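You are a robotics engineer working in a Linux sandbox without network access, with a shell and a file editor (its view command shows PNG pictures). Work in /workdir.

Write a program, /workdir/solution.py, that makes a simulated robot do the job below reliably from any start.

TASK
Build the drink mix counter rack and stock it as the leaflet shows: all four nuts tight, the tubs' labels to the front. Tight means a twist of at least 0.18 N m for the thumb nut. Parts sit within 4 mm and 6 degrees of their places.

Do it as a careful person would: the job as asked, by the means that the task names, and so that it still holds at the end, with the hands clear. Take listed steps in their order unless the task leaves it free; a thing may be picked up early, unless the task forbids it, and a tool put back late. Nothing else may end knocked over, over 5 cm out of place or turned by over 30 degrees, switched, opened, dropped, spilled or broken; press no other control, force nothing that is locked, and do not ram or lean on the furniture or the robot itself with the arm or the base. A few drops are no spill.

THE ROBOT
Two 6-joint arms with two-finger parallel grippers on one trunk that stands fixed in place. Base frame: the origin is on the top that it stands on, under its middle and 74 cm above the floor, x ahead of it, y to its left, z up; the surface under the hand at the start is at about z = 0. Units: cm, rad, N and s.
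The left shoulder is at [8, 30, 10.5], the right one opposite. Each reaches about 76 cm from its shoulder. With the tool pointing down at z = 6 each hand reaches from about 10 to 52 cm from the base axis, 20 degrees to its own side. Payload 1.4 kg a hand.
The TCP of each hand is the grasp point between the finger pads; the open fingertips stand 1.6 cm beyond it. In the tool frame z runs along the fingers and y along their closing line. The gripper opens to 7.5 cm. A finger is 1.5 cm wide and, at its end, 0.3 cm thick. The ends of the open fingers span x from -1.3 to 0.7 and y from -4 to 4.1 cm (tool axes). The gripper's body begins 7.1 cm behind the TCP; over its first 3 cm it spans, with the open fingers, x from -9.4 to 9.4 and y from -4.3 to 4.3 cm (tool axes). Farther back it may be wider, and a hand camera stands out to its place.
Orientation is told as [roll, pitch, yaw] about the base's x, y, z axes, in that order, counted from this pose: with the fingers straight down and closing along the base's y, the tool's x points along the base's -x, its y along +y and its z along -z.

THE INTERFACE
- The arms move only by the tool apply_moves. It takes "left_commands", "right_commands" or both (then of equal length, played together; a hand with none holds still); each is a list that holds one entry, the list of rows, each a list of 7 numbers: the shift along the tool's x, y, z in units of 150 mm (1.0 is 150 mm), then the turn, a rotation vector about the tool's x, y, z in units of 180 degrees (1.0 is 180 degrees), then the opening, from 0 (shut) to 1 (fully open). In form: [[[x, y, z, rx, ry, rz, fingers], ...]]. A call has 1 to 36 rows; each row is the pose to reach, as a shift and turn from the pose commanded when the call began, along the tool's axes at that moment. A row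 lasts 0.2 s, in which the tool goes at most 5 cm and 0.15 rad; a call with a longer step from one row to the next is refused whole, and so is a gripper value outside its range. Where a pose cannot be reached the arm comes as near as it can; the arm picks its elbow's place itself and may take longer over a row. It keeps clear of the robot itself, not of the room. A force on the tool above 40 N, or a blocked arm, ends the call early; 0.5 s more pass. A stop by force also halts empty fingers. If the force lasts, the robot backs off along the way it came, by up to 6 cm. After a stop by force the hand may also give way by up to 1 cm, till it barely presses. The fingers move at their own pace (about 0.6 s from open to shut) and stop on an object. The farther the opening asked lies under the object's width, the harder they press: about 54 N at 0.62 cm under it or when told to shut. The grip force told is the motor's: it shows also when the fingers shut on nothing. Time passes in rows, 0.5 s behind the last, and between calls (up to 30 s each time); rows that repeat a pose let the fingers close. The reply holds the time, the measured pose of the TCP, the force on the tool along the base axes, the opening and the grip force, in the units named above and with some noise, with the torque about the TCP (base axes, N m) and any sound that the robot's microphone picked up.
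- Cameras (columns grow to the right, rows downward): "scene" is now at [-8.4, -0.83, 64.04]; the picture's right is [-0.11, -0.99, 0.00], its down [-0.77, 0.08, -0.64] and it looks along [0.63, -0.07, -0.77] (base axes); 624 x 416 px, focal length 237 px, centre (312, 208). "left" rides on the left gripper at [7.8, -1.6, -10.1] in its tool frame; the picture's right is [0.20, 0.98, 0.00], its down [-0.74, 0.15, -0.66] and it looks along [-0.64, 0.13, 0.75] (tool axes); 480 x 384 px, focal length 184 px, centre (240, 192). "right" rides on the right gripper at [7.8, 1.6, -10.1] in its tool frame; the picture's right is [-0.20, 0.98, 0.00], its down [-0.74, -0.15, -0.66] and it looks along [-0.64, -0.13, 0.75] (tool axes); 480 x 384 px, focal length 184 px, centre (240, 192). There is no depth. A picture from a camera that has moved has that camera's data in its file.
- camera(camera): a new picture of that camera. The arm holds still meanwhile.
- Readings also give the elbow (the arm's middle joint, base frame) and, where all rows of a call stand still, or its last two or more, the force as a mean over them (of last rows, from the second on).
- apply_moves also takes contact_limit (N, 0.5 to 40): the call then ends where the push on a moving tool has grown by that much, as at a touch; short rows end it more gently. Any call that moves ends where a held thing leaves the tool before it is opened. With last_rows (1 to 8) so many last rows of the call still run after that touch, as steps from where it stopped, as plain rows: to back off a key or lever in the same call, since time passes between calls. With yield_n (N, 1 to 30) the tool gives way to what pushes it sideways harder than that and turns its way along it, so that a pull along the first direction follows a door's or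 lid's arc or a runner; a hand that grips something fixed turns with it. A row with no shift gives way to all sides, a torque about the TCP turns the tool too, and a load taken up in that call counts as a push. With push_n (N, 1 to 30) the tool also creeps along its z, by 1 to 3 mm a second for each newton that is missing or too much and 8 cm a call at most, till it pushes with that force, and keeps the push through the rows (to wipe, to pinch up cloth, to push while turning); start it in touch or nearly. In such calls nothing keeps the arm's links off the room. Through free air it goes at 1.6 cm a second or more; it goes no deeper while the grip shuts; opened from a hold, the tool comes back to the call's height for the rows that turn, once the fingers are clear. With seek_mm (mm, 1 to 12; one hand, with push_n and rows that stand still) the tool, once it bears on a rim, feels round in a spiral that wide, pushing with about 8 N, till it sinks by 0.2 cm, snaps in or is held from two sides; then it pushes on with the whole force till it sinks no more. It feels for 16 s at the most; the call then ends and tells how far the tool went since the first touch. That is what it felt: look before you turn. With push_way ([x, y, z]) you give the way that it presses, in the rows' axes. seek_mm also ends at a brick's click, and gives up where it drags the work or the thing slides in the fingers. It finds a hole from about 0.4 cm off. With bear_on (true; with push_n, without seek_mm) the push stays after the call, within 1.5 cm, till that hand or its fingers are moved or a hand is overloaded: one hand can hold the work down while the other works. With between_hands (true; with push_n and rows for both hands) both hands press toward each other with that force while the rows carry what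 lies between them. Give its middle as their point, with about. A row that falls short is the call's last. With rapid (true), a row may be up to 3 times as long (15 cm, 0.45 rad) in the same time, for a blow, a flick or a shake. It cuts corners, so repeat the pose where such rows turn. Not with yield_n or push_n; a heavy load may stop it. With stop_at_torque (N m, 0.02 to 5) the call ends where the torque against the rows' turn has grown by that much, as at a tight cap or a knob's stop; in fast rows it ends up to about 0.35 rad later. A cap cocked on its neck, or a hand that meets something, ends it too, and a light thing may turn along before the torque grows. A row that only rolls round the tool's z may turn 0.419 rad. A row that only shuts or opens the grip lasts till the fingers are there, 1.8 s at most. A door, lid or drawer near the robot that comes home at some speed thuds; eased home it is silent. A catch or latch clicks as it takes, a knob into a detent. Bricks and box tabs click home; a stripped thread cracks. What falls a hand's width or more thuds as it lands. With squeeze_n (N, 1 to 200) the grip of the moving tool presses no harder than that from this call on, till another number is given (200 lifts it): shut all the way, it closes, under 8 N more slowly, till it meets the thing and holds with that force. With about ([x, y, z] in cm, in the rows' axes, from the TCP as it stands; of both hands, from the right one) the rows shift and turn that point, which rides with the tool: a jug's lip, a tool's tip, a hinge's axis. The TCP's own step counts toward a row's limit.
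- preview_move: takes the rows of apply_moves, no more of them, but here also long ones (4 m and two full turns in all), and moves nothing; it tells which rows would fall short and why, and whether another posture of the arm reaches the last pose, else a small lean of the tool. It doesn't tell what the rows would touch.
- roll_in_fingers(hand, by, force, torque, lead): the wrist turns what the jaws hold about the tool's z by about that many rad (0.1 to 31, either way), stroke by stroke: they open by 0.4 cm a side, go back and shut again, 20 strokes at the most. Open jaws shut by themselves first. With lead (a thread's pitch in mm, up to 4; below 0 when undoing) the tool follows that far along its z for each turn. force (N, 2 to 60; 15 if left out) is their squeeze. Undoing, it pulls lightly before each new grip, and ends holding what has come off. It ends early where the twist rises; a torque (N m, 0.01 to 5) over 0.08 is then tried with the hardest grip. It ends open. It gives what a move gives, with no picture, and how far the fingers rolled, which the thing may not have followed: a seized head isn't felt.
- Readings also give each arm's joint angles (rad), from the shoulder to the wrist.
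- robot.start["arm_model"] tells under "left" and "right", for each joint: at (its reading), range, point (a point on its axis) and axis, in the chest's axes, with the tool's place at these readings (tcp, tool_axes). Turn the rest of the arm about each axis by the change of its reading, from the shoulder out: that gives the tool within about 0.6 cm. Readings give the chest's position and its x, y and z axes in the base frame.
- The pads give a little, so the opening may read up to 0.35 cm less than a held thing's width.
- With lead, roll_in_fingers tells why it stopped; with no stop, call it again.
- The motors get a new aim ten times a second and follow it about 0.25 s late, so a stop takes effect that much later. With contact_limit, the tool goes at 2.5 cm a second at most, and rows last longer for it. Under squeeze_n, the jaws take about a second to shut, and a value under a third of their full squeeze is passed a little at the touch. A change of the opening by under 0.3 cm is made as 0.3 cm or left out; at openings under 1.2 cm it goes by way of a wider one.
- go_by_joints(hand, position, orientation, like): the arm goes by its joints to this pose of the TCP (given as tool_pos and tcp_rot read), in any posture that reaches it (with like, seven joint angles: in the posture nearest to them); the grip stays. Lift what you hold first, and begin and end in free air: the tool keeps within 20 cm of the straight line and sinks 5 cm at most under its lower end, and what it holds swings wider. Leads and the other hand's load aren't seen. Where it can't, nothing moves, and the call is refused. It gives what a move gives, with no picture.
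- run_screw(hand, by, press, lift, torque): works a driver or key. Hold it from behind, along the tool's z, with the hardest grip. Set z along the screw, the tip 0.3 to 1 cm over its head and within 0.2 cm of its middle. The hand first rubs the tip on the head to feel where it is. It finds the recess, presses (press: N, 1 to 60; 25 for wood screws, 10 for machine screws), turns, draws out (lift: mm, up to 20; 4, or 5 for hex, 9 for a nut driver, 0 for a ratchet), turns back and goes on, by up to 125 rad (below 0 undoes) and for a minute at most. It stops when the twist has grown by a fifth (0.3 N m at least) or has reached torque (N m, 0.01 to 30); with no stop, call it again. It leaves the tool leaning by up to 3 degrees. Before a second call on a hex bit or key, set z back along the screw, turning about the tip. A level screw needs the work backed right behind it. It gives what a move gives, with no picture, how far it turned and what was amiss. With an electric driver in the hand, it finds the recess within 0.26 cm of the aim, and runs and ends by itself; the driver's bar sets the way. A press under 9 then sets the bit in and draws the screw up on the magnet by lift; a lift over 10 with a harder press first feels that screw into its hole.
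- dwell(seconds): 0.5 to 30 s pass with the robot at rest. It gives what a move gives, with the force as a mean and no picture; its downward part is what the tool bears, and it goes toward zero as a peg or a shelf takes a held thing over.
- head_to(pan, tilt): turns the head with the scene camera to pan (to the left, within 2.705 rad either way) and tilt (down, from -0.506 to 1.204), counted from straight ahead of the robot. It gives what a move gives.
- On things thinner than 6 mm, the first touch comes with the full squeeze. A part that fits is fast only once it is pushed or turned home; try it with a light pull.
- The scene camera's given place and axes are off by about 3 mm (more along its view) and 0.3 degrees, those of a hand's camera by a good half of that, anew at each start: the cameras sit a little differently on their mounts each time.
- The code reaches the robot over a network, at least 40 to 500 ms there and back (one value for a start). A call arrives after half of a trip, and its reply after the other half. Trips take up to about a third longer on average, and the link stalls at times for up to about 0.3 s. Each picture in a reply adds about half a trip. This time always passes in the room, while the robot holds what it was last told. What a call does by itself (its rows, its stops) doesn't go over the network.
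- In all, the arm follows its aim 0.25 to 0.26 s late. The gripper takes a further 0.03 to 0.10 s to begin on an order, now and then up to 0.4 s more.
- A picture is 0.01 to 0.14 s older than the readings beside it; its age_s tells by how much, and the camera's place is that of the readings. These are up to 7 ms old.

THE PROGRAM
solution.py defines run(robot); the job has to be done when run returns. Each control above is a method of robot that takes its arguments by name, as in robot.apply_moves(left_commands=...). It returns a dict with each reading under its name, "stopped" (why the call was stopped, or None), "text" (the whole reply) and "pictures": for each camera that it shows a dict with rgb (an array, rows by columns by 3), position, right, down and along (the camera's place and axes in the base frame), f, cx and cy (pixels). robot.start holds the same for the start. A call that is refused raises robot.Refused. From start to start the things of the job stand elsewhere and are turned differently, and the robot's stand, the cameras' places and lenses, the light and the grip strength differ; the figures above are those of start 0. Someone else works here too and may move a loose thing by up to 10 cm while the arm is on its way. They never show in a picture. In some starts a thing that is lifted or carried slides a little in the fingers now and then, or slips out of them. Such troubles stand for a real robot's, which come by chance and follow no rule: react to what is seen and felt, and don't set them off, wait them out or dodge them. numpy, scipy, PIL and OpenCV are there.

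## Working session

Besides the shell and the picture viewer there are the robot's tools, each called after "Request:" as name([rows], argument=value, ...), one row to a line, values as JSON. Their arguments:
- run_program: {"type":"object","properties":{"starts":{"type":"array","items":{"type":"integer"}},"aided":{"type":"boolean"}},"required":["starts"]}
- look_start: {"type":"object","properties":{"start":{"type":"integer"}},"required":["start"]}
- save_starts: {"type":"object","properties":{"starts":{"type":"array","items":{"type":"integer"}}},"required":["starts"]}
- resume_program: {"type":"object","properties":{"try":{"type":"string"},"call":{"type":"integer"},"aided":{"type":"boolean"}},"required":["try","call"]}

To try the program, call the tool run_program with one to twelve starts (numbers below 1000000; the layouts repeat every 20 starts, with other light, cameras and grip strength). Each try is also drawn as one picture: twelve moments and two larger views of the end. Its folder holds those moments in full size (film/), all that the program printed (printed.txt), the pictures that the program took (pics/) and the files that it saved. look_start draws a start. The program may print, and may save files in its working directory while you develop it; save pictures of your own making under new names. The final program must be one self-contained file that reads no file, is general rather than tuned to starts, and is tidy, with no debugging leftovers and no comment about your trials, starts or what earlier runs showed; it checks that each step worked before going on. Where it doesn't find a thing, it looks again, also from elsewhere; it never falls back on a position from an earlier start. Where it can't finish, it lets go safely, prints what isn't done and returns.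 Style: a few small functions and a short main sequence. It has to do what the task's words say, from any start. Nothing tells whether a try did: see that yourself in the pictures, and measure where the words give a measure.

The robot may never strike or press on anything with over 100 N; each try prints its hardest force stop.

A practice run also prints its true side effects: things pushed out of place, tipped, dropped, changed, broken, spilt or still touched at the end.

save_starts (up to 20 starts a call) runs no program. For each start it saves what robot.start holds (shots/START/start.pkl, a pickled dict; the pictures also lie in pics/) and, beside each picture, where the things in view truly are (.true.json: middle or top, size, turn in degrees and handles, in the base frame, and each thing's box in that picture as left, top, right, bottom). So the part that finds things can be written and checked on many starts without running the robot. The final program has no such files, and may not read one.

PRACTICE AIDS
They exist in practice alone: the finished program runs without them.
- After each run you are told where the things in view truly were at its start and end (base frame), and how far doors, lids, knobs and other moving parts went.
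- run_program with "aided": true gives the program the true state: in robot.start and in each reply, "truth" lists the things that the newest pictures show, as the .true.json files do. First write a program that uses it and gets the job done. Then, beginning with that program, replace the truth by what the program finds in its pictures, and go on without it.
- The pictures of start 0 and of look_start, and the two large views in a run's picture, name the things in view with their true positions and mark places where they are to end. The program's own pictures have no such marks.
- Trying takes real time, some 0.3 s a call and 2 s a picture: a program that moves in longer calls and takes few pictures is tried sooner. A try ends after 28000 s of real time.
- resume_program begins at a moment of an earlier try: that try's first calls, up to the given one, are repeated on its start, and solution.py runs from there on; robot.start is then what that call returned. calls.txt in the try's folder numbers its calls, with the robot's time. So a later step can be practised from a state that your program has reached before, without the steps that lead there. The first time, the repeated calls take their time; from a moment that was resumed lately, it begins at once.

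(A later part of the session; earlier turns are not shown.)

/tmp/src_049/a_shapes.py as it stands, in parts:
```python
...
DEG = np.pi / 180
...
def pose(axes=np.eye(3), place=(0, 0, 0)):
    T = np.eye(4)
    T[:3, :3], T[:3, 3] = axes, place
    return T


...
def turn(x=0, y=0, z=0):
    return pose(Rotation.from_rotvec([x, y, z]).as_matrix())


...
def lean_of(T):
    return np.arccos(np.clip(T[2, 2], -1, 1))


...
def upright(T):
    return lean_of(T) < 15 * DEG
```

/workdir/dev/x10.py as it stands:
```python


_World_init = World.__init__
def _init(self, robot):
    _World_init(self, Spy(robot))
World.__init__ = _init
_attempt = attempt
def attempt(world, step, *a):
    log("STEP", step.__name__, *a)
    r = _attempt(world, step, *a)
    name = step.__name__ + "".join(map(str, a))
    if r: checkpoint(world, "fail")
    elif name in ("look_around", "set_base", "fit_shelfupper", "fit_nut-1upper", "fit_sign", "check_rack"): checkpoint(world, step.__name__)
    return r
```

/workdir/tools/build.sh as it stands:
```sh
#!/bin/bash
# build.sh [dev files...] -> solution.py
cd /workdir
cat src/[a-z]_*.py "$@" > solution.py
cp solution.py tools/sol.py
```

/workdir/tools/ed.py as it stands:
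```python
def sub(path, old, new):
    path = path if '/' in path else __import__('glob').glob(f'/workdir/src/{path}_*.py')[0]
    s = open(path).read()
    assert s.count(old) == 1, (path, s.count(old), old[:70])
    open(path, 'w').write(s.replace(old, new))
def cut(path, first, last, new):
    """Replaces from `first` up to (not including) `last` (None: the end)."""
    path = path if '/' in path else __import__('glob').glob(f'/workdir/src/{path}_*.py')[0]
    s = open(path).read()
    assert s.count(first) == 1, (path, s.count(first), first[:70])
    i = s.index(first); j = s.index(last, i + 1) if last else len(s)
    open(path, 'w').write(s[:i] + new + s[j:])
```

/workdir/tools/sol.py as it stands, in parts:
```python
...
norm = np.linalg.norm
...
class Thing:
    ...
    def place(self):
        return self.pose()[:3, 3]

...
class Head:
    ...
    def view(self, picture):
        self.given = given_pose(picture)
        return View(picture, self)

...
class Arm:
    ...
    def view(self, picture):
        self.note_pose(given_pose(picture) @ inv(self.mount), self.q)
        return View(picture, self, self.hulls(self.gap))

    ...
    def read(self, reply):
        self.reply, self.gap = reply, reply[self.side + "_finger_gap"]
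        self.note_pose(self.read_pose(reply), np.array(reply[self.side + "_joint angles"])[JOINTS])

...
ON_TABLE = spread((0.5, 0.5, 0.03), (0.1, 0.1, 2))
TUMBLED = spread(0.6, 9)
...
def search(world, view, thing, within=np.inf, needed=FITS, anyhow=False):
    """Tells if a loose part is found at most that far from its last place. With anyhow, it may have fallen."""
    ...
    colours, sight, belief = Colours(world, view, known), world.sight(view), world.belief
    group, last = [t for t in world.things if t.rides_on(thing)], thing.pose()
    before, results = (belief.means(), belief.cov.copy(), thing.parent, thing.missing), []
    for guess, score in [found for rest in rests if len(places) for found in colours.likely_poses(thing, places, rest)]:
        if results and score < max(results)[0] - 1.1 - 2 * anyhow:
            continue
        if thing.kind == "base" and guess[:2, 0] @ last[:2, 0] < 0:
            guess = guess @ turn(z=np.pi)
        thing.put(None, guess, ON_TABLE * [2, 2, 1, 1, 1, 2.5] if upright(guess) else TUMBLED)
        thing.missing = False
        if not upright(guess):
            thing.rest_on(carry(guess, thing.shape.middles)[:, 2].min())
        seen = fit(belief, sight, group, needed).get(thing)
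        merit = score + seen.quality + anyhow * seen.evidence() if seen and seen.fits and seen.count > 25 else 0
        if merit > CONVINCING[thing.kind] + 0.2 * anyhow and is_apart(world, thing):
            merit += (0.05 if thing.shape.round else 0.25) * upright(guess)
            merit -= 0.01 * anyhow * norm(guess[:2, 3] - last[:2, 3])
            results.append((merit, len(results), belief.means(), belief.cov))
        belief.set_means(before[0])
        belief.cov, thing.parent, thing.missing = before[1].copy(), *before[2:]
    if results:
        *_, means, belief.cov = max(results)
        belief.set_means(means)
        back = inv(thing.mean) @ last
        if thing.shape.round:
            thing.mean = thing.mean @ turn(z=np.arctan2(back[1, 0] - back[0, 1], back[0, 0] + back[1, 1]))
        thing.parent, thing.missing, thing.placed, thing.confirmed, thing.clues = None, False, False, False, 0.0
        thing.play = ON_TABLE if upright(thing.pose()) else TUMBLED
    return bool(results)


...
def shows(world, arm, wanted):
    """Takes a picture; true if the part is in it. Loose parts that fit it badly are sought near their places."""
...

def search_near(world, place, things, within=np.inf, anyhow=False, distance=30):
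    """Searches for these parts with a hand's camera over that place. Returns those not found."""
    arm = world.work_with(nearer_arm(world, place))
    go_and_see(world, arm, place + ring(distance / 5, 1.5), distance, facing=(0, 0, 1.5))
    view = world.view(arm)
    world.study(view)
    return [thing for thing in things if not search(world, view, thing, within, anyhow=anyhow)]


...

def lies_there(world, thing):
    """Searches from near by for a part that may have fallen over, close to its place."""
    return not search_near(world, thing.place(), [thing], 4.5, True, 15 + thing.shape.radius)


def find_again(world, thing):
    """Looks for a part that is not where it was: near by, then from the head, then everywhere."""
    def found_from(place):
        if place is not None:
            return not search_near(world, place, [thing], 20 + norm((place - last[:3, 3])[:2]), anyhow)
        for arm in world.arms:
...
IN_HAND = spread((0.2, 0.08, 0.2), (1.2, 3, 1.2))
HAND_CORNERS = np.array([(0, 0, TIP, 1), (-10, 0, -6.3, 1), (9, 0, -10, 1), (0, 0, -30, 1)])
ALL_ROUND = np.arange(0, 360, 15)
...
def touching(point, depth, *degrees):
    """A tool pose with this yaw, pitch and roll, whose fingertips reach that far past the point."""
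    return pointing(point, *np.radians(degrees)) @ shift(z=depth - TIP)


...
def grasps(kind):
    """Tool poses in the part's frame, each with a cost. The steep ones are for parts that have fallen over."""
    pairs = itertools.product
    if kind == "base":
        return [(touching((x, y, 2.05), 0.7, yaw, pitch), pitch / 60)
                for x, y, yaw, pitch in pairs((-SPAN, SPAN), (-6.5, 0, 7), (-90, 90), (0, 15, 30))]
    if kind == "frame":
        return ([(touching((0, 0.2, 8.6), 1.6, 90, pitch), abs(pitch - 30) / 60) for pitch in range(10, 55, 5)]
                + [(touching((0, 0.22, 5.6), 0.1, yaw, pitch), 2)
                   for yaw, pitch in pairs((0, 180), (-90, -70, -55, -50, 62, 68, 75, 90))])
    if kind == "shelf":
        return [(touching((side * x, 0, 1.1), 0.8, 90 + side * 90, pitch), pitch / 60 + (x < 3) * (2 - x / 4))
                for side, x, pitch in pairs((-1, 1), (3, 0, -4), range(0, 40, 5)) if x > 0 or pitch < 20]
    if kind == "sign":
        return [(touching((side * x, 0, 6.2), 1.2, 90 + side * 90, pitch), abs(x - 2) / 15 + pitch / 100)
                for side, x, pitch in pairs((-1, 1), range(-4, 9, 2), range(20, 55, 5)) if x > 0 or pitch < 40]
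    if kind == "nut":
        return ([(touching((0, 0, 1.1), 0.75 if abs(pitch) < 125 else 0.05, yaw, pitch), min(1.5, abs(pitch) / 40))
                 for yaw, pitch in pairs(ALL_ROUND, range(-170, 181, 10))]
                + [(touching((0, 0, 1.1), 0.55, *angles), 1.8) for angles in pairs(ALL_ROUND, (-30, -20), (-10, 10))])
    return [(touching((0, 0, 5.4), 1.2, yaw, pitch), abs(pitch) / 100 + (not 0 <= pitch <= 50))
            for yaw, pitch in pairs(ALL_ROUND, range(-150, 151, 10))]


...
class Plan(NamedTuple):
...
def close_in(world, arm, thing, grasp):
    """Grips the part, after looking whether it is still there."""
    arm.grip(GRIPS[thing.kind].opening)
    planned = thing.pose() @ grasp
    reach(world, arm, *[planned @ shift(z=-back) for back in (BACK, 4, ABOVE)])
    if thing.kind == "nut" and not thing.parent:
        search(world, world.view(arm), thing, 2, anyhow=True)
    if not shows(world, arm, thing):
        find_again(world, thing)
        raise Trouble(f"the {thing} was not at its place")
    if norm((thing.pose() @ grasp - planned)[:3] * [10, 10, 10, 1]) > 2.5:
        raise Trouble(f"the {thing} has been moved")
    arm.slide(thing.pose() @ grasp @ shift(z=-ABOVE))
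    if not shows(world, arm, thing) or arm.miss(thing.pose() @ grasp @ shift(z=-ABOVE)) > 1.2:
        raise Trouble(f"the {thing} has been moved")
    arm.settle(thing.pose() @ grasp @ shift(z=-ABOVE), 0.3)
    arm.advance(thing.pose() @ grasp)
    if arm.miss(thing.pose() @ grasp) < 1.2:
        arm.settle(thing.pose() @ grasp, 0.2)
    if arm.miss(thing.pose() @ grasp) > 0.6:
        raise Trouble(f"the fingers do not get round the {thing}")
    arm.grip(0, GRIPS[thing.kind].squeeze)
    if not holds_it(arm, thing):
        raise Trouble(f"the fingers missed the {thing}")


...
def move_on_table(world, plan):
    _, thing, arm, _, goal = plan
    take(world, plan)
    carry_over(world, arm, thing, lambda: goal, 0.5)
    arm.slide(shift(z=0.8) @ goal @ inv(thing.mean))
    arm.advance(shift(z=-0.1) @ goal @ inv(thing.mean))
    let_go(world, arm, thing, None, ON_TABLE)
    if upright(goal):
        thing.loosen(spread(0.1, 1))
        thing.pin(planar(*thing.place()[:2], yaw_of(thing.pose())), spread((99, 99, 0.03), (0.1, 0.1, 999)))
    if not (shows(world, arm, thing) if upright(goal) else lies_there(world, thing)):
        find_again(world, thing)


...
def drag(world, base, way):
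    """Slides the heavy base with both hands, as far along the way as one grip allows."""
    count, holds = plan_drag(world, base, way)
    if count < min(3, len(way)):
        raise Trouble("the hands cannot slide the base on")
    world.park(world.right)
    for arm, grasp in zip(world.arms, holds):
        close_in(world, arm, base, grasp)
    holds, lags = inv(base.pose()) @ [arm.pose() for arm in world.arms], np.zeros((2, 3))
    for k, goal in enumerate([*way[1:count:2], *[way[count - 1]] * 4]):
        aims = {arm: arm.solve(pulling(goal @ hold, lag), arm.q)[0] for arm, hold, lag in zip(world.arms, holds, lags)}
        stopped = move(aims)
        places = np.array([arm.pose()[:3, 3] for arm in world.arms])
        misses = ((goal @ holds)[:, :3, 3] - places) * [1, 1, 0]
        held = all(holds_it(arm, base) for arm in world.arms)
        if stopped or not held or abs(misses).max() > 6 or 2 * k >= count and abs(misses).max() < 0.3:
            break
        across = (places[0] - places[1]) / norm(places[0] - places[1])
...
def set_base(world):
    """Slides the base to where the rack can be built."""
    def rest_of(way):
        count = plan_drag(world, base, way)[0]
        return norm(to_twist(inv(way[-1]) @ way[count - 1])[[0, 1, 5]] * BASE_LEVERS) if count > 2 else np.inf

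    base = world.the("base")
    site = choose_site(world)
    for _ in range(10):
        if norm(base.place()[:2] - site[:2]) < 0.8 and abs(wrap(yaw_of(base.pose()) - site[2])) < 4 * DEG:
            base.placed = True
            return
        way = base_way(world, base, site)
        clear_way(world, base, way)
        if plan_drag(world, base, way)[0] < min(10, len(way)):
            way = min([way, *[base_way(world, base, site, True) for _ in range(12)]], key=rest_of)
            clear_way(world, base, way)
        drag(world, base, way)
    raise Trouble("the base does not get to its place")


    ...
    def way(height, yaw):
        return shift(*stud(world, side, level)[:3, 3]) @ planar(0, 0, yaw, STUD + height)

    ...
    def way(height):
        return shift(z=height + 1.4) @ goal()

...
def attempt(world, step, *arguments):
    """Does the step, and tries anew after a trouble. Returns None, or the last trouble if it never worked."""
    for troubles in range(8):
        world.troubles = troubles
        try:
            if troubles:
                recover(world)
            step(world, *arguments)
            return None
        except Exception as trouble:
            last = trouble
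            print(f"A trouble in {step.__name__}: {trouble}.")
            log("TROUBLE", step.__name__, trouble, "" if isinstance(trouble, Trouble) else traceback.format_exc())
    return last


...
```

```bash
cd /workdir && grep -n "def clearance" -B22 -A28 src/d_world.py; grep -n "^ON_TABLE\|^TUMBLED\|TUMBLED =" src/*.py; cat dev/x11.py; grep -n "def lean_of" -A4 src/a_shapes.py
```

```text
92-            again = fit(self.belief, sight, [thing], needed).get(thing)
93-            if (again and again.fits and again.quality * again.count > sighting.quality * sighting.count + 4
94-                    and lean_of(thing.pose()) >= lean * DEG):
95-                return {thing: again}
96-        self.belief.set_means(means)
97-        self.belief.cov = cov
98-        return {}
99-
100-    def load(self, arm):
101-        return [t for t in self.things if t.rides_on(arm) and not t.lost]
102-
103-    def gaps(self, balls, without=(), cap=8.0):
104-        """For each row of balls, its least distance from the parts and fixtures, up to the cap."""
105-        solids, flat = [*self.solids(without), *self.fixtures.values()], balls.reshape(-1, 4)
106-        least = np.full(len(flat), cap)
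107-        apart = cdist([carry(T, shape.centre) for shape, T in solids], flat[:, :3]) - flat[:, 3]
108-        for (shape, T), distances in zip(solids, apart):
109-            near = np.flatnonzero(distances < cap + shape.radius)
110-            if len(near):
111-                least[near] = np.minimum(least[near], shape.distance(carry(inv(T), flat[near, :3])) - flat[near, 3])
112-        return least.reshape(balls.shape[:2]).min(1)
113-
114:    def clearance(self, arm, Q, gap=None, without=(), bare=False, cap=8.0):
115-        """For each row of angles, how near the arm comes to anything; if bare, without its load and the other arm."""
116-        load, other = self.load(arm), self.other(arm)
117-        whole = arm.balls(Q, arm.gap if gap is None else gap)
118-        balls, T, least = whole[:, 3:], arm.poses(Q), arm.own_gaps(Q, whole)
119-        if not bare:
120-            others = other.outlines(other.q, other.balls(other.q, other.gap))
121-            least = np.minimum(least, arm_gaps(arm.outlines(Q, whole), others))
122-        if load and not bare:
123-            points = np.concatenate([carry(t.mean, t.shape.points) for t in load])
124-            points = np.pad(points @ T[:, :3, :3].transpose(0, 2, 1) + T[:, None, :3, 3], ((0, 0), (0, 0), (0, 1)))
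125-            least = np.min([least, ball_gaps(points, whole[:, :7]), ball_gaps(points[:, ::3], others[0]) - 1.5], axis=0)
126-            balls = np.concatenate([balls, points], 1)
127-        least = np.minimum(least, (balls[..., 2] - balls[..., 3]).min(1) + 0.1)
128-        return np.minimum(least, self.gaps(balls, [*without, *load], cap))
129-
130-    def route(self, arm, goal, margin):
131-        """The corners of a free way to these motor angles, or None. A load goes low and level."""
132:        def clearance(Q):
133-            return np.minimum(self.clearance(arm, Q, cap=margin), 60 * arm.room(Q) + margin)
134-
135:        def clearance_in_lane(Q):
136-            return np.minimum(clearance(Q), lane.room(Q) + margin)
137-
138-        def samples():
139-            scatter = RANDOM.normal((0, -0.1, 0, -0.05, 0, 0), (0.35, 0.35, 0.35, 0.4, 0.3, 0.6), (3000, 6))
140-            nodes = between_rows(arm.q, goal, RANDOM.random(3000)) + scatter * RANDOM.uniform(0.3, 1.5, (3000, 1))
141-            nodes = np.concatenate([arm.raised(arm.q), arm.raised(goal), nodes])
142-            T = arm.nominal(nodes)
143-            return nodes[(arm.room(nodes) > 0.02) & (T[:, 2, 3] < 48) & (T[:, 2, 2] < 0)]
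144-
145-        for lane in [Lane(arm, goal, leeway) for leeway in (4, 7, 10, 15) if self.load(arm)]:
146-            finder = WayFinder(arm.q, goal, JOINT_LEVERS, clearance_in_lane, margin)
147-            if (way := finder.find(lambda: lane.draw_in(samples()), 8)) is not None:
148-                return way
149-        return WayFinder(arm.q, goal, JOINT_LEVERS, clearance, margin).find(samples)
150-
151-    def go(self, arm, goals, margin=2.8):
152-        """Goes to the first of these sets of motor angles to which there is a way. Tells if there was one."""
153-        for _ in range(3):
154-            corners = next((way for goal in goals if (way := self.route(arm, goal, margin)) is not None), None)
155-            if corners is None:
156-                return False
157-            stopped = arm.travel(corners[1:], 3 if self.load(arm) else 3.8)
158-            if stopped != OUT_OF_REACH:
159-                break
160-        if stopped:
161-            raise Trouble(f"the {arm.side} arm was stopped on its way: {stopped}")
162-        return True
163-
src/d_world.py:5:ON_TABLE = spread((0.5, 0.5, 0.03), (0.1, 0.1, 2))
src/d_world.py:6:TUMBLED = spread(0.6, 9)


# no nuts, tubs recorded; starts of 1000 and more have parts dropped on purpose
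START = int(os.path.basename(os.getcwd()).split("start")[1]) if "start" in os.path.basename(os.getcwd()) else 0
DROPS = {1: dict(tub=3), 2: dict(nut=3), 3: dict(shelf=2, frame=1)}.get(START // 1000, {})
RIG = np.random.default_rng(START)
for _k in list(JOB):
    if JOB[_k][0].__name__ == "fit_nut":
        if "nut" in DROPS: JOB[_k] = [set_nut, *JOB[_k][1:]]
        else: del JOB[_k]
    elif START // 1000 in (2, 3) and JOB[_k][0].__name__ in ("stock", "check_rack", "fit_sign"): del JOB[_k]
_attempt2 = attempt
def attempt(world, step, *a):
    STATE["t0"] = STATE["t"]
    return _attempt2(world, step, *a)
_find_again = find_again
def find_again(world, thing):
    if STATE["t"] - STATE["t0"] > 700: raise Trouble("too long")
    _find_again(world, thing)
_stock = stock
def stock(world, *a):
    pass
    return _stock(world, *a)
for _v in JOB.values():
    if _v[0].__name__ == "stock": _v[0] = stock

def true_tub(arm):
    """The tub next to the hand against the nearest pocket, truly."""
    TL = truth_list(STATE["truth"] or [])
    tubs = [x for x in TL if x[0] == "tub" and norm(carry(x[2], (0, 0, 5)) - arm.pose()[:3, 3]) < 8]
    shelves = [x[2] for x in TL if x[0] == "shelf"]
    if not tubs or not shelves: return ""
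    t = min(tubs, key=lambda x: norm(carry(x[2], (0, 0, 5)) - arm.pose()[:3, 3]))
    d = min((t[2][:3, 3] - carry(S, (k * POCKET, 0, SHELF_FLOOR)) for S in shelves for k in (-1, 0, 1)), key=norm)
    return f"TRUE {d} yaw {t[3]['yaw']} tilt {t[3].get('tilt')}"

_back_off = back_off
def back_off(world, arm):
    log("   opened", true_tub(arm), arm.gap)
    _back_off(world, arm)
    log("   backed", true_tub(arm))
_let_go = let_go
def let_go(world, arm, thing, *a):
    log("   holding", true_tub(arm), "hand yaw", round(yaw_of(arm.pose() @ DOWN) / DEG), "pitch", round(lean_of(arm.pose() @ DOWN) / DEG))
    _let_go(world, arm, thing, *a)

_carry = carry_over
def carry_over(world, arm, thing, *a):
    if DROPS.get(thing.kind, 0) > 0 and RIG.random() < 0.5:
        STATE["drop"] = thing.kind
    try: _carry(world, arm, thing, *a)
    finally: STATE["drop"] = None
_travel = Arm.travel
def travel(self, corners, speed):
    if not STATE.get("drop"): return _travel(self, corners, speed)
    follow, paths = Arm.follow, []
    Arm.follow = lambda s, path, *a, **k: paths.append(path)
    _travel(self, corners, speed); Arm.follow = follow
    path = paths[0]; k = int(RIG.integers(1, max(2, len(path) - 2))); DROPS[STATE["drop"]] -= 1
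    first = max(0, k - 12)
    if first and (r := self.follow(path[:first])): return r
    rows = self.rows(np.array([self.q + self.lead, *path[first:k + 3]]))
    for row in rows[k - first + 1:]: row[6] = min(1, (self.gap + 1) / FULL_GAP)
    rows += [rows[-1]] * 2 + [[*rows[-1][:6], 0]] * 5
    self.read(self.robot.apply_moves(**{self.side + "_commands": [rows]}, rapid=True)); self.lead = np.zeros(6)
    self.send([self.q] * 2)
    log("DROPPED", STATE["drop"], f"{k}/{len(path)}", self.pose()[:3, 3], self.gap)
    return "the held thing left the tool (on purpose)"
Arm.travel = travel
93:def lean_of(T):
94-    return np.arccos(np.clip(T[2, 2], -1, 1))
95-
96-
97-def wrap(angle):
```

```bash
cd /workdir && cat > /tmp/e3.py <<'E'
exec(open('tools/ed.py').read())
sub('a','''    return lean_of(T) < 15 * DEG
''','''    return lean_of(T) < 15 * DEG


def flat(T):
    """Upright, or upside down."""
    return upright(T) or upright(T @ turn(x=np.pi))
''')
sub('e','''2.5] if upright(guess) else TUMBLED)
        thing.missing = False
        if not upright(guess):''','''2.5] if flat(guess) else TUMBLED)
        thing.missing = False
        if not flat(guess):''')
sub('e','''            merit += (0.05 if thing.shape.round else 0.25) * upright(guess)
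''','''            merit += 0.05 * (abs(lean_of(guess) - lean_of(last)) < 0.3) if thing.shape.round else 0.25 * upright(guess)
''')
sub('e','thing.play = ON_TABLE if upright(thing.pose()) else TUMBLED','thing.play = ON_TABLE if flat(thing.pose()) else TUMBLED')
sub('f','''def search_near(world, place, things, within=np.inf, anyhow=False, distance=30):
    """Searches for these parts with a hand's camera over that place. Returns those not found."""''','''def search_near(world, place, things, within=np.inf, anyhow=False, distance=30, facing=(0, 0, 1.5)):
    """Searches for these parts with a hand's camera near that place. Returns those not found."""''')
sub('f','distance, facing=(0, 0, 1.5))\n    view','distance, facing=facing)\n    view')
cut('f','def lies_there','def find_again','''def lies_there(world, thing):
    """Searches from near by for a part that may have fallen over, close to its place. Which way up a nut lies shows
    only from low down."""
    found = not search_near(world, thing.place(), [thing], 4.5, True, 15 + thing.shape.radius)
    if found and thing.kind == "nut":
        search_near(world, thing.place(), [thing], 2, True, 15, (0, 0, -0.8))
    return found


''')
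sub('f','''    if thing.kind == "nut" and not thing.parent:
        search(world, world.view(arm), thing, 2, anyhow=True)
''','')
sub('f','(-10, 0, -6.3, 1)','(-10.8, 0, -6, 1)')
sub('f','''        return ([(touching((0, 0, 1.1), 0.75 if abs(pitch) < 125 else 0.05, yaw, pitch), min(1.5, abs(pitch) / 40))
''','''        return ([(touching((0, 0, 1.1 if abs(pitch) < 125 else 0.57), 0.75, yaw, pitch), min(1.5, abs(pitch) / 40))
''')
sub('f','''    if not (shows(world, arm, thing) if upright(goal) else lies_there(world, thing)):
''','''    steady = upright(goal) and not (thing.kind == "nut" and world.troubles)
    if not (shows(world, arm, thing) if steady else lies_there(world, thing)):
''')
sub('k','''    for troubles in range(8):
        world.troubles = troubles
''','''    for troubles in (*range(8), *range(1, 8)):
        world.troubles = troubles
''')
E
python3 /tmp/e3.py; python3 -c "
import numpy as np
for t in (0,10,20,30,40,50):
    r=np.radians(t); z=0.57+0.75*np.cos(r); h=1.54-z; print(t,'h',round(h,2),'fwd',round(.75*np.sin(r),2),'corner',round(h-.6*np.sin(r),2),'ballclear',round(h-(.3*np.sin(r)+.33*(1-np.cos(r)))+.1,2))"; grep -n "NUT_HEIGHT =\|NUT_HEIGHT," src/a_shapes.py | head -2;  awk '/STEP set_base/{f=1} /STEP fit_frame 1/{exit} f' runs/049_start307/dev.txt | grep -v "  o[0-9]*\|->" | cut -c1-150 | head -90
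```

```text
0 h 0.22 fwd 0.0 corner 0.22 ballclear 0.32
10 h 0.23 fwd 0.13 corner 0.13 ballclear 0.27
20 h 0.27 fwd 0.26 corner 0.06 ballclear 0.24
30 h 0.32 fwd 0.37 corner 0.02 ballclear 0.23
40 h 0.4 fwd 0.48 corner 0.01 ballclear 0.23
50 h 0.49 fwd 0.57 corner 0.03 ballclear 0.24
211:NUT_HEIGHT, TUB_HEIGHT = 1.5, 6.2
[39 128s] STEP set_base
[39 128s] choose_site
[39 128s]    plan site [ 21.   -1.5 -90. ] 60 10.0 3.4 0 True
[39 128s] move_on_table nut@[28.94  2.65  0.01] right
[39 128s] close_in right nut@[28.94  2.65  0.01]
[42 136s] search nut@[28.94  2.65  0.01] 2
[49 145s] carry_over right nut@[28.8   2.26  2.05]
[53 155s] let_go right nut@[ 42.04 -13.73   0.  ]
[56 158s] move_on_table nut@[19.33  3.72  0.01] right
[56 158s] close_in right nut@[19.33  3.72  0.01]
[59 164s] search nut@[19.33  3.72  0.01] 2
[66 172s] carry_over right nut@[19.14  3.63  2.2 ]
[69 182s] search shelf@[ 33.72 -42.9    0.01] 13
[71 186s] let_go right nut@[ 19.89 -45.96  -0.03]
[74 189s] move_on_table nut@[24.96 15.17  0.01] left
[76 199s] close_in left nut@[24.96 15.17  0.01]
[80 212s] search nut@[24.96 15.17  0.01] 2
[87 220s] carry_over left nut@[24.84 15.34  2.31]
[91 227s] let_go left nut@[26.04 22.11 -0.04]
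[94 230s] drag base@[ 29.52 -13.78   0.01]
[94 230s] close_in left base@[ 29.52 -13.78   0.01]
[102 245s] close_in right base@[ 29.5  -13.76   0.01]
[107 254s] search shelf@[ 33.69 -42.85   0.02] 13
[129 283s] search shelf@[ 33.69 -42.85   0.02] 13
[129 283s] drag base@[21.86 -1.41  0.03]
[130 292s] close_in left base@[21.86 -1.41  0.03]
[138 300s] close_in right base@[21.84 -1.4   0.04]
[141 308s] search shelf@[ 33.69 -42.85   0.01] 13
[143 310s] search shelf@[ 33.69 -42.85   0.01] 13
[156 326s] drag base@[21.88 -1.42  0.02]
[157 334s] close_in left base@[21.88 -1.42  0.02]
[164 342s] close_in right base@[21.86 -1.41  0.03]
[169 351s] search shelf@[ 33.68 -42.84   0.01] 13
[181 366s] search shelf@[ 33.68 -42.84   0.01] 13
[181 366s] drag base@[21.85 -1.42  0.02]
[182 374s] close_in left base@[21.85 -1.42  0.02]
[189 382s] close_in right base@[21.85 -1.4   0.03]
[194 391s] search shelf@[ 33.68 -42.84   0.01] 13
[206 406s] search shelf@[ 33.68 -42.84   0.01] 13
[206 406s] drag base@[21.85 -1.4   0.01]
[207 414s] close_in left base@[21.85 -1.4   0.01]
[214 422s] close_in right base@[21.85 -1.4   0.02]
[217 429s] search shelf@[ 33.68 -42.84   0.01] 13
[219 432s] search shelf@[ 33.68 -42.84   0.01] 13
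[232 448s] search shelf@[ 33.68 -42.84   0.01] 13
[232 448s] drag base@[21.86 -1.42  0.02]
[233 457s] close_in left base@[21.86 -1.42  0.02]
[240 465s] close_in right base@[21.85 -1.4   0.03]
[245 474s] search shelf@[ 33.68 -42.84   0.01] 13
[257 489s] search shelf@[ 33.68 -42.84   0.01] 13
[257 489s] drag base@[21.83 -1.42  0.02]
[258 498s] close_in left base@[21.83 -1.42  0.02]
[265 506s] close_in right base@[21.84 -1.4   0.03]
[270 515s] search shelf@[ 33.68 -42.84   0.01] 13
[282 530s] search shelf@[ 33.68 -42.84   0.01] 13
[282 530s] drag base@[21.85 -1.43  0.02]
[283 540s] close_in left base@[21.85 -1.43  0.02]
[290 548s] close_in right base@[21.84 -1.42  0.03]
[293 555s] search shelf@[ 33.68 -42.84   0.01] 13
[295 558s] search shelf@[ 33.67 -42.84   0.01] 13
[307 573s] search shelf@[ 33.67 -42.84   0.01] 13
[307 573s] drag base@[21.84 -1.43  0.02]
[308 582s] close_in left base@[21.84 -1.43  0.02]
[315 590s] close_in right base@[21.84 -1.41  0.02]
[318 597s] search shelf@[ 33.67 -42.84   0.02] 13
[320 600s] search shelf@[ 33.67 -42.84   0.01] 13
[332 614s] search shelf@[ 33.67 -42.84   0.02] 13
[332 614s] drag base@[21.84 -1.43  0.02]
[333 623s] close_in left base@[21.84 -1.43  0.02]
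[340 631s] close_in right base@[21.84 -1.42  0.03]
[343 638s] search shelf@[ 33.67 -42.84   0.02] 13
[345 641s] search shelf@[ 33.67 -42.84   0.02] 13
[357 655s] search shelf@[ 33.67 -42.84   0.02] 13
[357 655s] TROUBLE set_base the base does not get to its place 
[357 655s] recover
[357 655s] choose_site
[357 655s]    plan site [ 21.   -1.5 -90. ] 60 10.0 3.3 0 True
[357 655s] drag base@[21.84 -1.42  0.01]
[358 665s] close_in left base@[21.84 -1.42  0.01]
[367 676s] close_in right base@[21.84 -1.4   0.02]
[372 685s] search shelf@[ 33.67 -42.85   0.01] 13
[384 701s] CHECKPOINT set_base
```

```bash
cd /workdir && cat > /tmp/e4.py <<'E'
exec(open('tools/ed.py').read())
sub('f','else 0.57), 0.75','else 0.5), 0.75')
sub('g','*[way[count - 1]] * 4]):','*[way[count - 1]] * 8]):')
sub('g','''    for _ in range(10):
        if norm(base.place()[:2] - site[:2]) < 0.8 and''','''    for drags in range(10):
        if norm(base.place()[:2] - site[:2]) < 0.7 + 0.1 * drags and''')
E
python3 /tmp/e4.py; for s in 304 306 312; do echo == $s; grep -B14 "does not sit right" runs/049_start$s/dev.txt | grep "floor\|end  \|TROUBLE\|STEP" | cut -c1-150; done; for s in 307 309 312; do echo == $s; grep -B8 "do not get round\|go down into" runs/049_start$s/dev.txt | cut -c1-190; done
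```

```text
== 304
[1084 2194s]    floor [-0.07 -0.13  0.09  0.09  0.55  0.17]
[1089 2198s]    floor [-0.07 -0.01  0.32  0.17  0.05 -0.01]
[1094 2203s]    floor [-0.1   0.04  0.24  0.11  0.09  0.34]
[1098 2208s]    end   [-0.3  -0.15  0.03 -0.22 -0.03  1.19] True 1
[1102 2225s]    end   [-0.26 -0.14  0.04 -0.26 -0.03  1.19] True 1
[1102 2225s] TROUBLE stock the lemon tub does not sit right 
[1193 2385s]    floor [-0.01 -0.01  0.19 -0.02  0.03  0.22]
[1197 2393s]    end   [ 0.24  0.16 -0.02  0.05 -0.02 -0.8 ] True 1
[1201 2414s]    end   [ 0.24  0.18 -0.01  0.02 -0.07 -0.8 ] True 1
[1201 2414s] TROUBLE stock the orange tub does not sit right 
[1240 2482s]    floor [-0.05  0.08  0.16  0.34  0.02  0.02]
[1244 2491s]    end   [ 0.3   0.13 -0.02  0.01 -0.12  0.04] True 1
[1248 2514s]    end   [ 0.29  0.14 -0.01 -0.01 -0.15 -0.96] True 1
[1248 2514s] TROUBLE stock the orange tub does not sit right 
== 306
[844 1737s]    floor [ 0.02  0.01  0.13 -0.04 -0.21 -0.01]
[848 1742s]    end   [ 0.26  0.08 -0.    0.    0.07 -1.15] True 1
[852 1757s]    end   [ 0.26  0.08 -0.    0.   -0.   -1.15] True 1
[852 1757s] TROUBLE stock the lemon tub does not sit right 
== 312
[814 1485s]    floor [-0.15  0.13  0.01  0.21  0.25  0.16]
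[819 1488s]    floor [-0.11  0.02  0.28 -0.09  0.37 -0.01]
[823 1492s]    end   [-0.26 -0.07  0.01 -0.06  0.29  0.86] True 1
[827 1506s]    end   [-0.28 -0.06  0.01  0.03  0.39  0.86] True 0
[827 1506s] TROUBLE stock the lemon tub does not sit right 
== 307
[1188 2216s]   o284 left d0.01,0.02 fit 822/822 tub:37:0.89 tub[1.08 0.25 0.08] y1 t0.2/0 base[0.92 0.28 0.06] y1 t0.2/0
[1189 2216s]   o285 right d0.01,0.06 fit 290/290 tub:33:0.94 tub[1.03 0.27 0.08] y0 t0.2/0 base[0.92 0.28 0.06] y1 t0.2/0
[1189 2216s]    end   [ 0.05 -0.03  0.01  0.1  -0.13 -0.74] True 1
[1189 2216s] STEP stock lower 0
[1189 2216s]    plan 0.39 ('right', 0)
[1191 2228s] close_in right orange tub@[ 46.35 -23.9   -0.04]
[1195 2238s]   o286 right d0.02,0.05 fit 100/100 tub:47:0.74 tub[ 1.13  0.23 -0.04] y-0 t0.4/0 base[0.92 0.28 0.06] y1 t0.2/0
[1197 2241s]   o287 right d0.02,0.06 fit 73/73 tub:49:0.78 tub[ 1.13  0.24 -0.04] y-0 t0.4/0 base[0.92 0.28 0.06] y1 t0.2/0
[1204 2248s] TROUBLE stock the fingers do not get round the orange tub 
== 309
[800 1514s]   o203 left d0.01,0.03 fit 350/360 tub:14:0.86 tub[ 0.1  -0.34  0.06] y1 t0.0/0 base[-0.   -0.23  0.05] y1 t0.2/0
[801 1514s]   o204 right d0.03,0.09 fit 502/531 tub:42:0.86 tub[ 0.08 -0.21  0.07] y1 t0.2/0 base[-0.   -0.23  0.05] y1 t0.2/0
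[801 1514s]    end   [-0.01  0.06  0.    0.11 -0.18 -1.15] True 1
[801 1514s] STEP stock upper -1
[801 1514s]    plan 2.1 ('left', 50)
[803 1524s] close_in left lemon tub@[48.96 -3.35 -0.07]
[806 1532s]   o205 left d0.10,0.16 fit 246/246 tub:52:0.67 tub[ 0.24  0.15 -0.07] y2 t0.4/0 base[-0.   -0.23  0.05] y1 t0.2/0
[808 1534s]   o206 left d0.03,0.06 fit 194/194 tub:50:0.60 tub[ 0.23  0.15 -0.07] y2 t0.4/0 base[-0.   -0.23  0.05] y1 t0.2/0
[813 1540s] TROUBLE stock the fingers do not get round the lemon tub 
--
[866 1605s]   o224 left d0.05,0.16 fit 367/367 tub:28:0.64 tub[-0.05 -0.07  0.08] y2 t1.3/4 base[-0.   -0.22  0.05] y1 t0.2/0
[866 1605s]    floor [ 0.29  0.23  0.62  1.06 -0.81 -0.08]
[870 1608s]   o225 right d0.01,0.03 fit 426/426 tub:25:0.80 tub[-0.1  -0.06  0.04] y3 t1.3/4 base[-0.   -0.22  0.05] y1 t0.2/0
[871 1608s]   o226 left d0.05,0.17 fit 360/360 tub:28:0.61 tub[-0.06 -0.05  0.17] y2 t1.2/4 base[-0.   -0.22  0.05] y1 t0.2/0
[871 1608s]    floor [ 0.27  0.22  0.61  0.96 -0.73 -1.15]
[875 1612s]   o227 right d0.00,0.01 fit 426/426 tub:25:0.72 tub[-0.1  -0.06  0.06] y1 t1.4/3 base[-0.   -0.22  0.05] y1 t0.2/0
[876 1612s]   o228 left d0.09,0.29 fit 368/368 tub:28:0.89 tub[ 0.03 -0.14  0.06] y2 t3.7/3 base[-0.   -0.22  0.05] y1 t0.2/0
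[876 1612s]    floor [ 0.58  0.36  0.6   2.04 -3.09 -0.26]
[876 1612s] TROUBLE stock the lemon tub does not go down into its pocket 
== 312
[887 1597s]   o231 right d0.02,0.06 fit 840/840 tub:45:0.84 tub[0.13 0.44 0.08] y3 t0.2/0 base[0.13 0.41 0.04] y-1 t0.2/0
[887 1597s]    end   [-0.13 -0.07  0.    0.06  0.21  0.23] True 1
[887 1597s] STEP stock upper -1
[887 1597s]    plan inf staging 1.94 ('right', array([40.  , -9.57,  0.  ]), 0)
[887 1597s] move_on_table lemon tub@[49.46 -2.09 -0.06] right
[889 1609s] close_in right lemon tub@[49.46 -2.09 -0.06]
[893 1619s]   o232 right d0.02,0.07 fit 334/334 tub:50:0.90 tub[ 0.25  0.31 -0.06] y-1 t0.3/0 base[0.13 0.41 0.04] y-1 t0.2/0
[895 1621s]   o233 right d0.01,0.04 fit 256/256 tub:50:0.74 tub[ 0.25  0.31 -0.06] y-1 t0.3/0 base[0.13 0.41 0.04] y-1 t0.2/0
[902 1628s] TROUBLE stock the fingers do not get round the lemon tub 
```

```bash
cd /workdir && tools/build.sh dev/dev.py dev/x10.py dev/x11.py && python3 -c "compile(open('solution.py').read(),'s','exec')" && grep -h "plan forced\|plan turn" runs/049_start*/dev.txt | awk '{$1="";$2=""; print}' | sort | uniq -c | sort -k2 | head -50
```

```text
      2   plan forced left -12 40
      3   plan forced left -12 45
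      2   plan forced left -12 55
      1   plan forced left -12 60
      1   plan forced left -12 65
      1   plan forced left -12 75
      1   plan forced right -6 45
      4   plan forced right -6 65
      4   plan forced right -6 70
      2   plan forced right -6 75
      1   plan turn left 0 100
      1   plan turn left 0 110
      1   plan turn left 0 70
      2   plan turn left 0 75
      1   plan turn left 0 80
      2   plan turn left 0 90
      3   plan turn left 0 95
      2   plan turn right 0 100
      1   plan turn right 0 105
      1   plan turn right 0 115
      1   plan turn right 0 60
      2   plan turn right 0 80
      3   plan turn right 0 85
      1   plan turn right 0 90
      3   plan turn right 0 95
```

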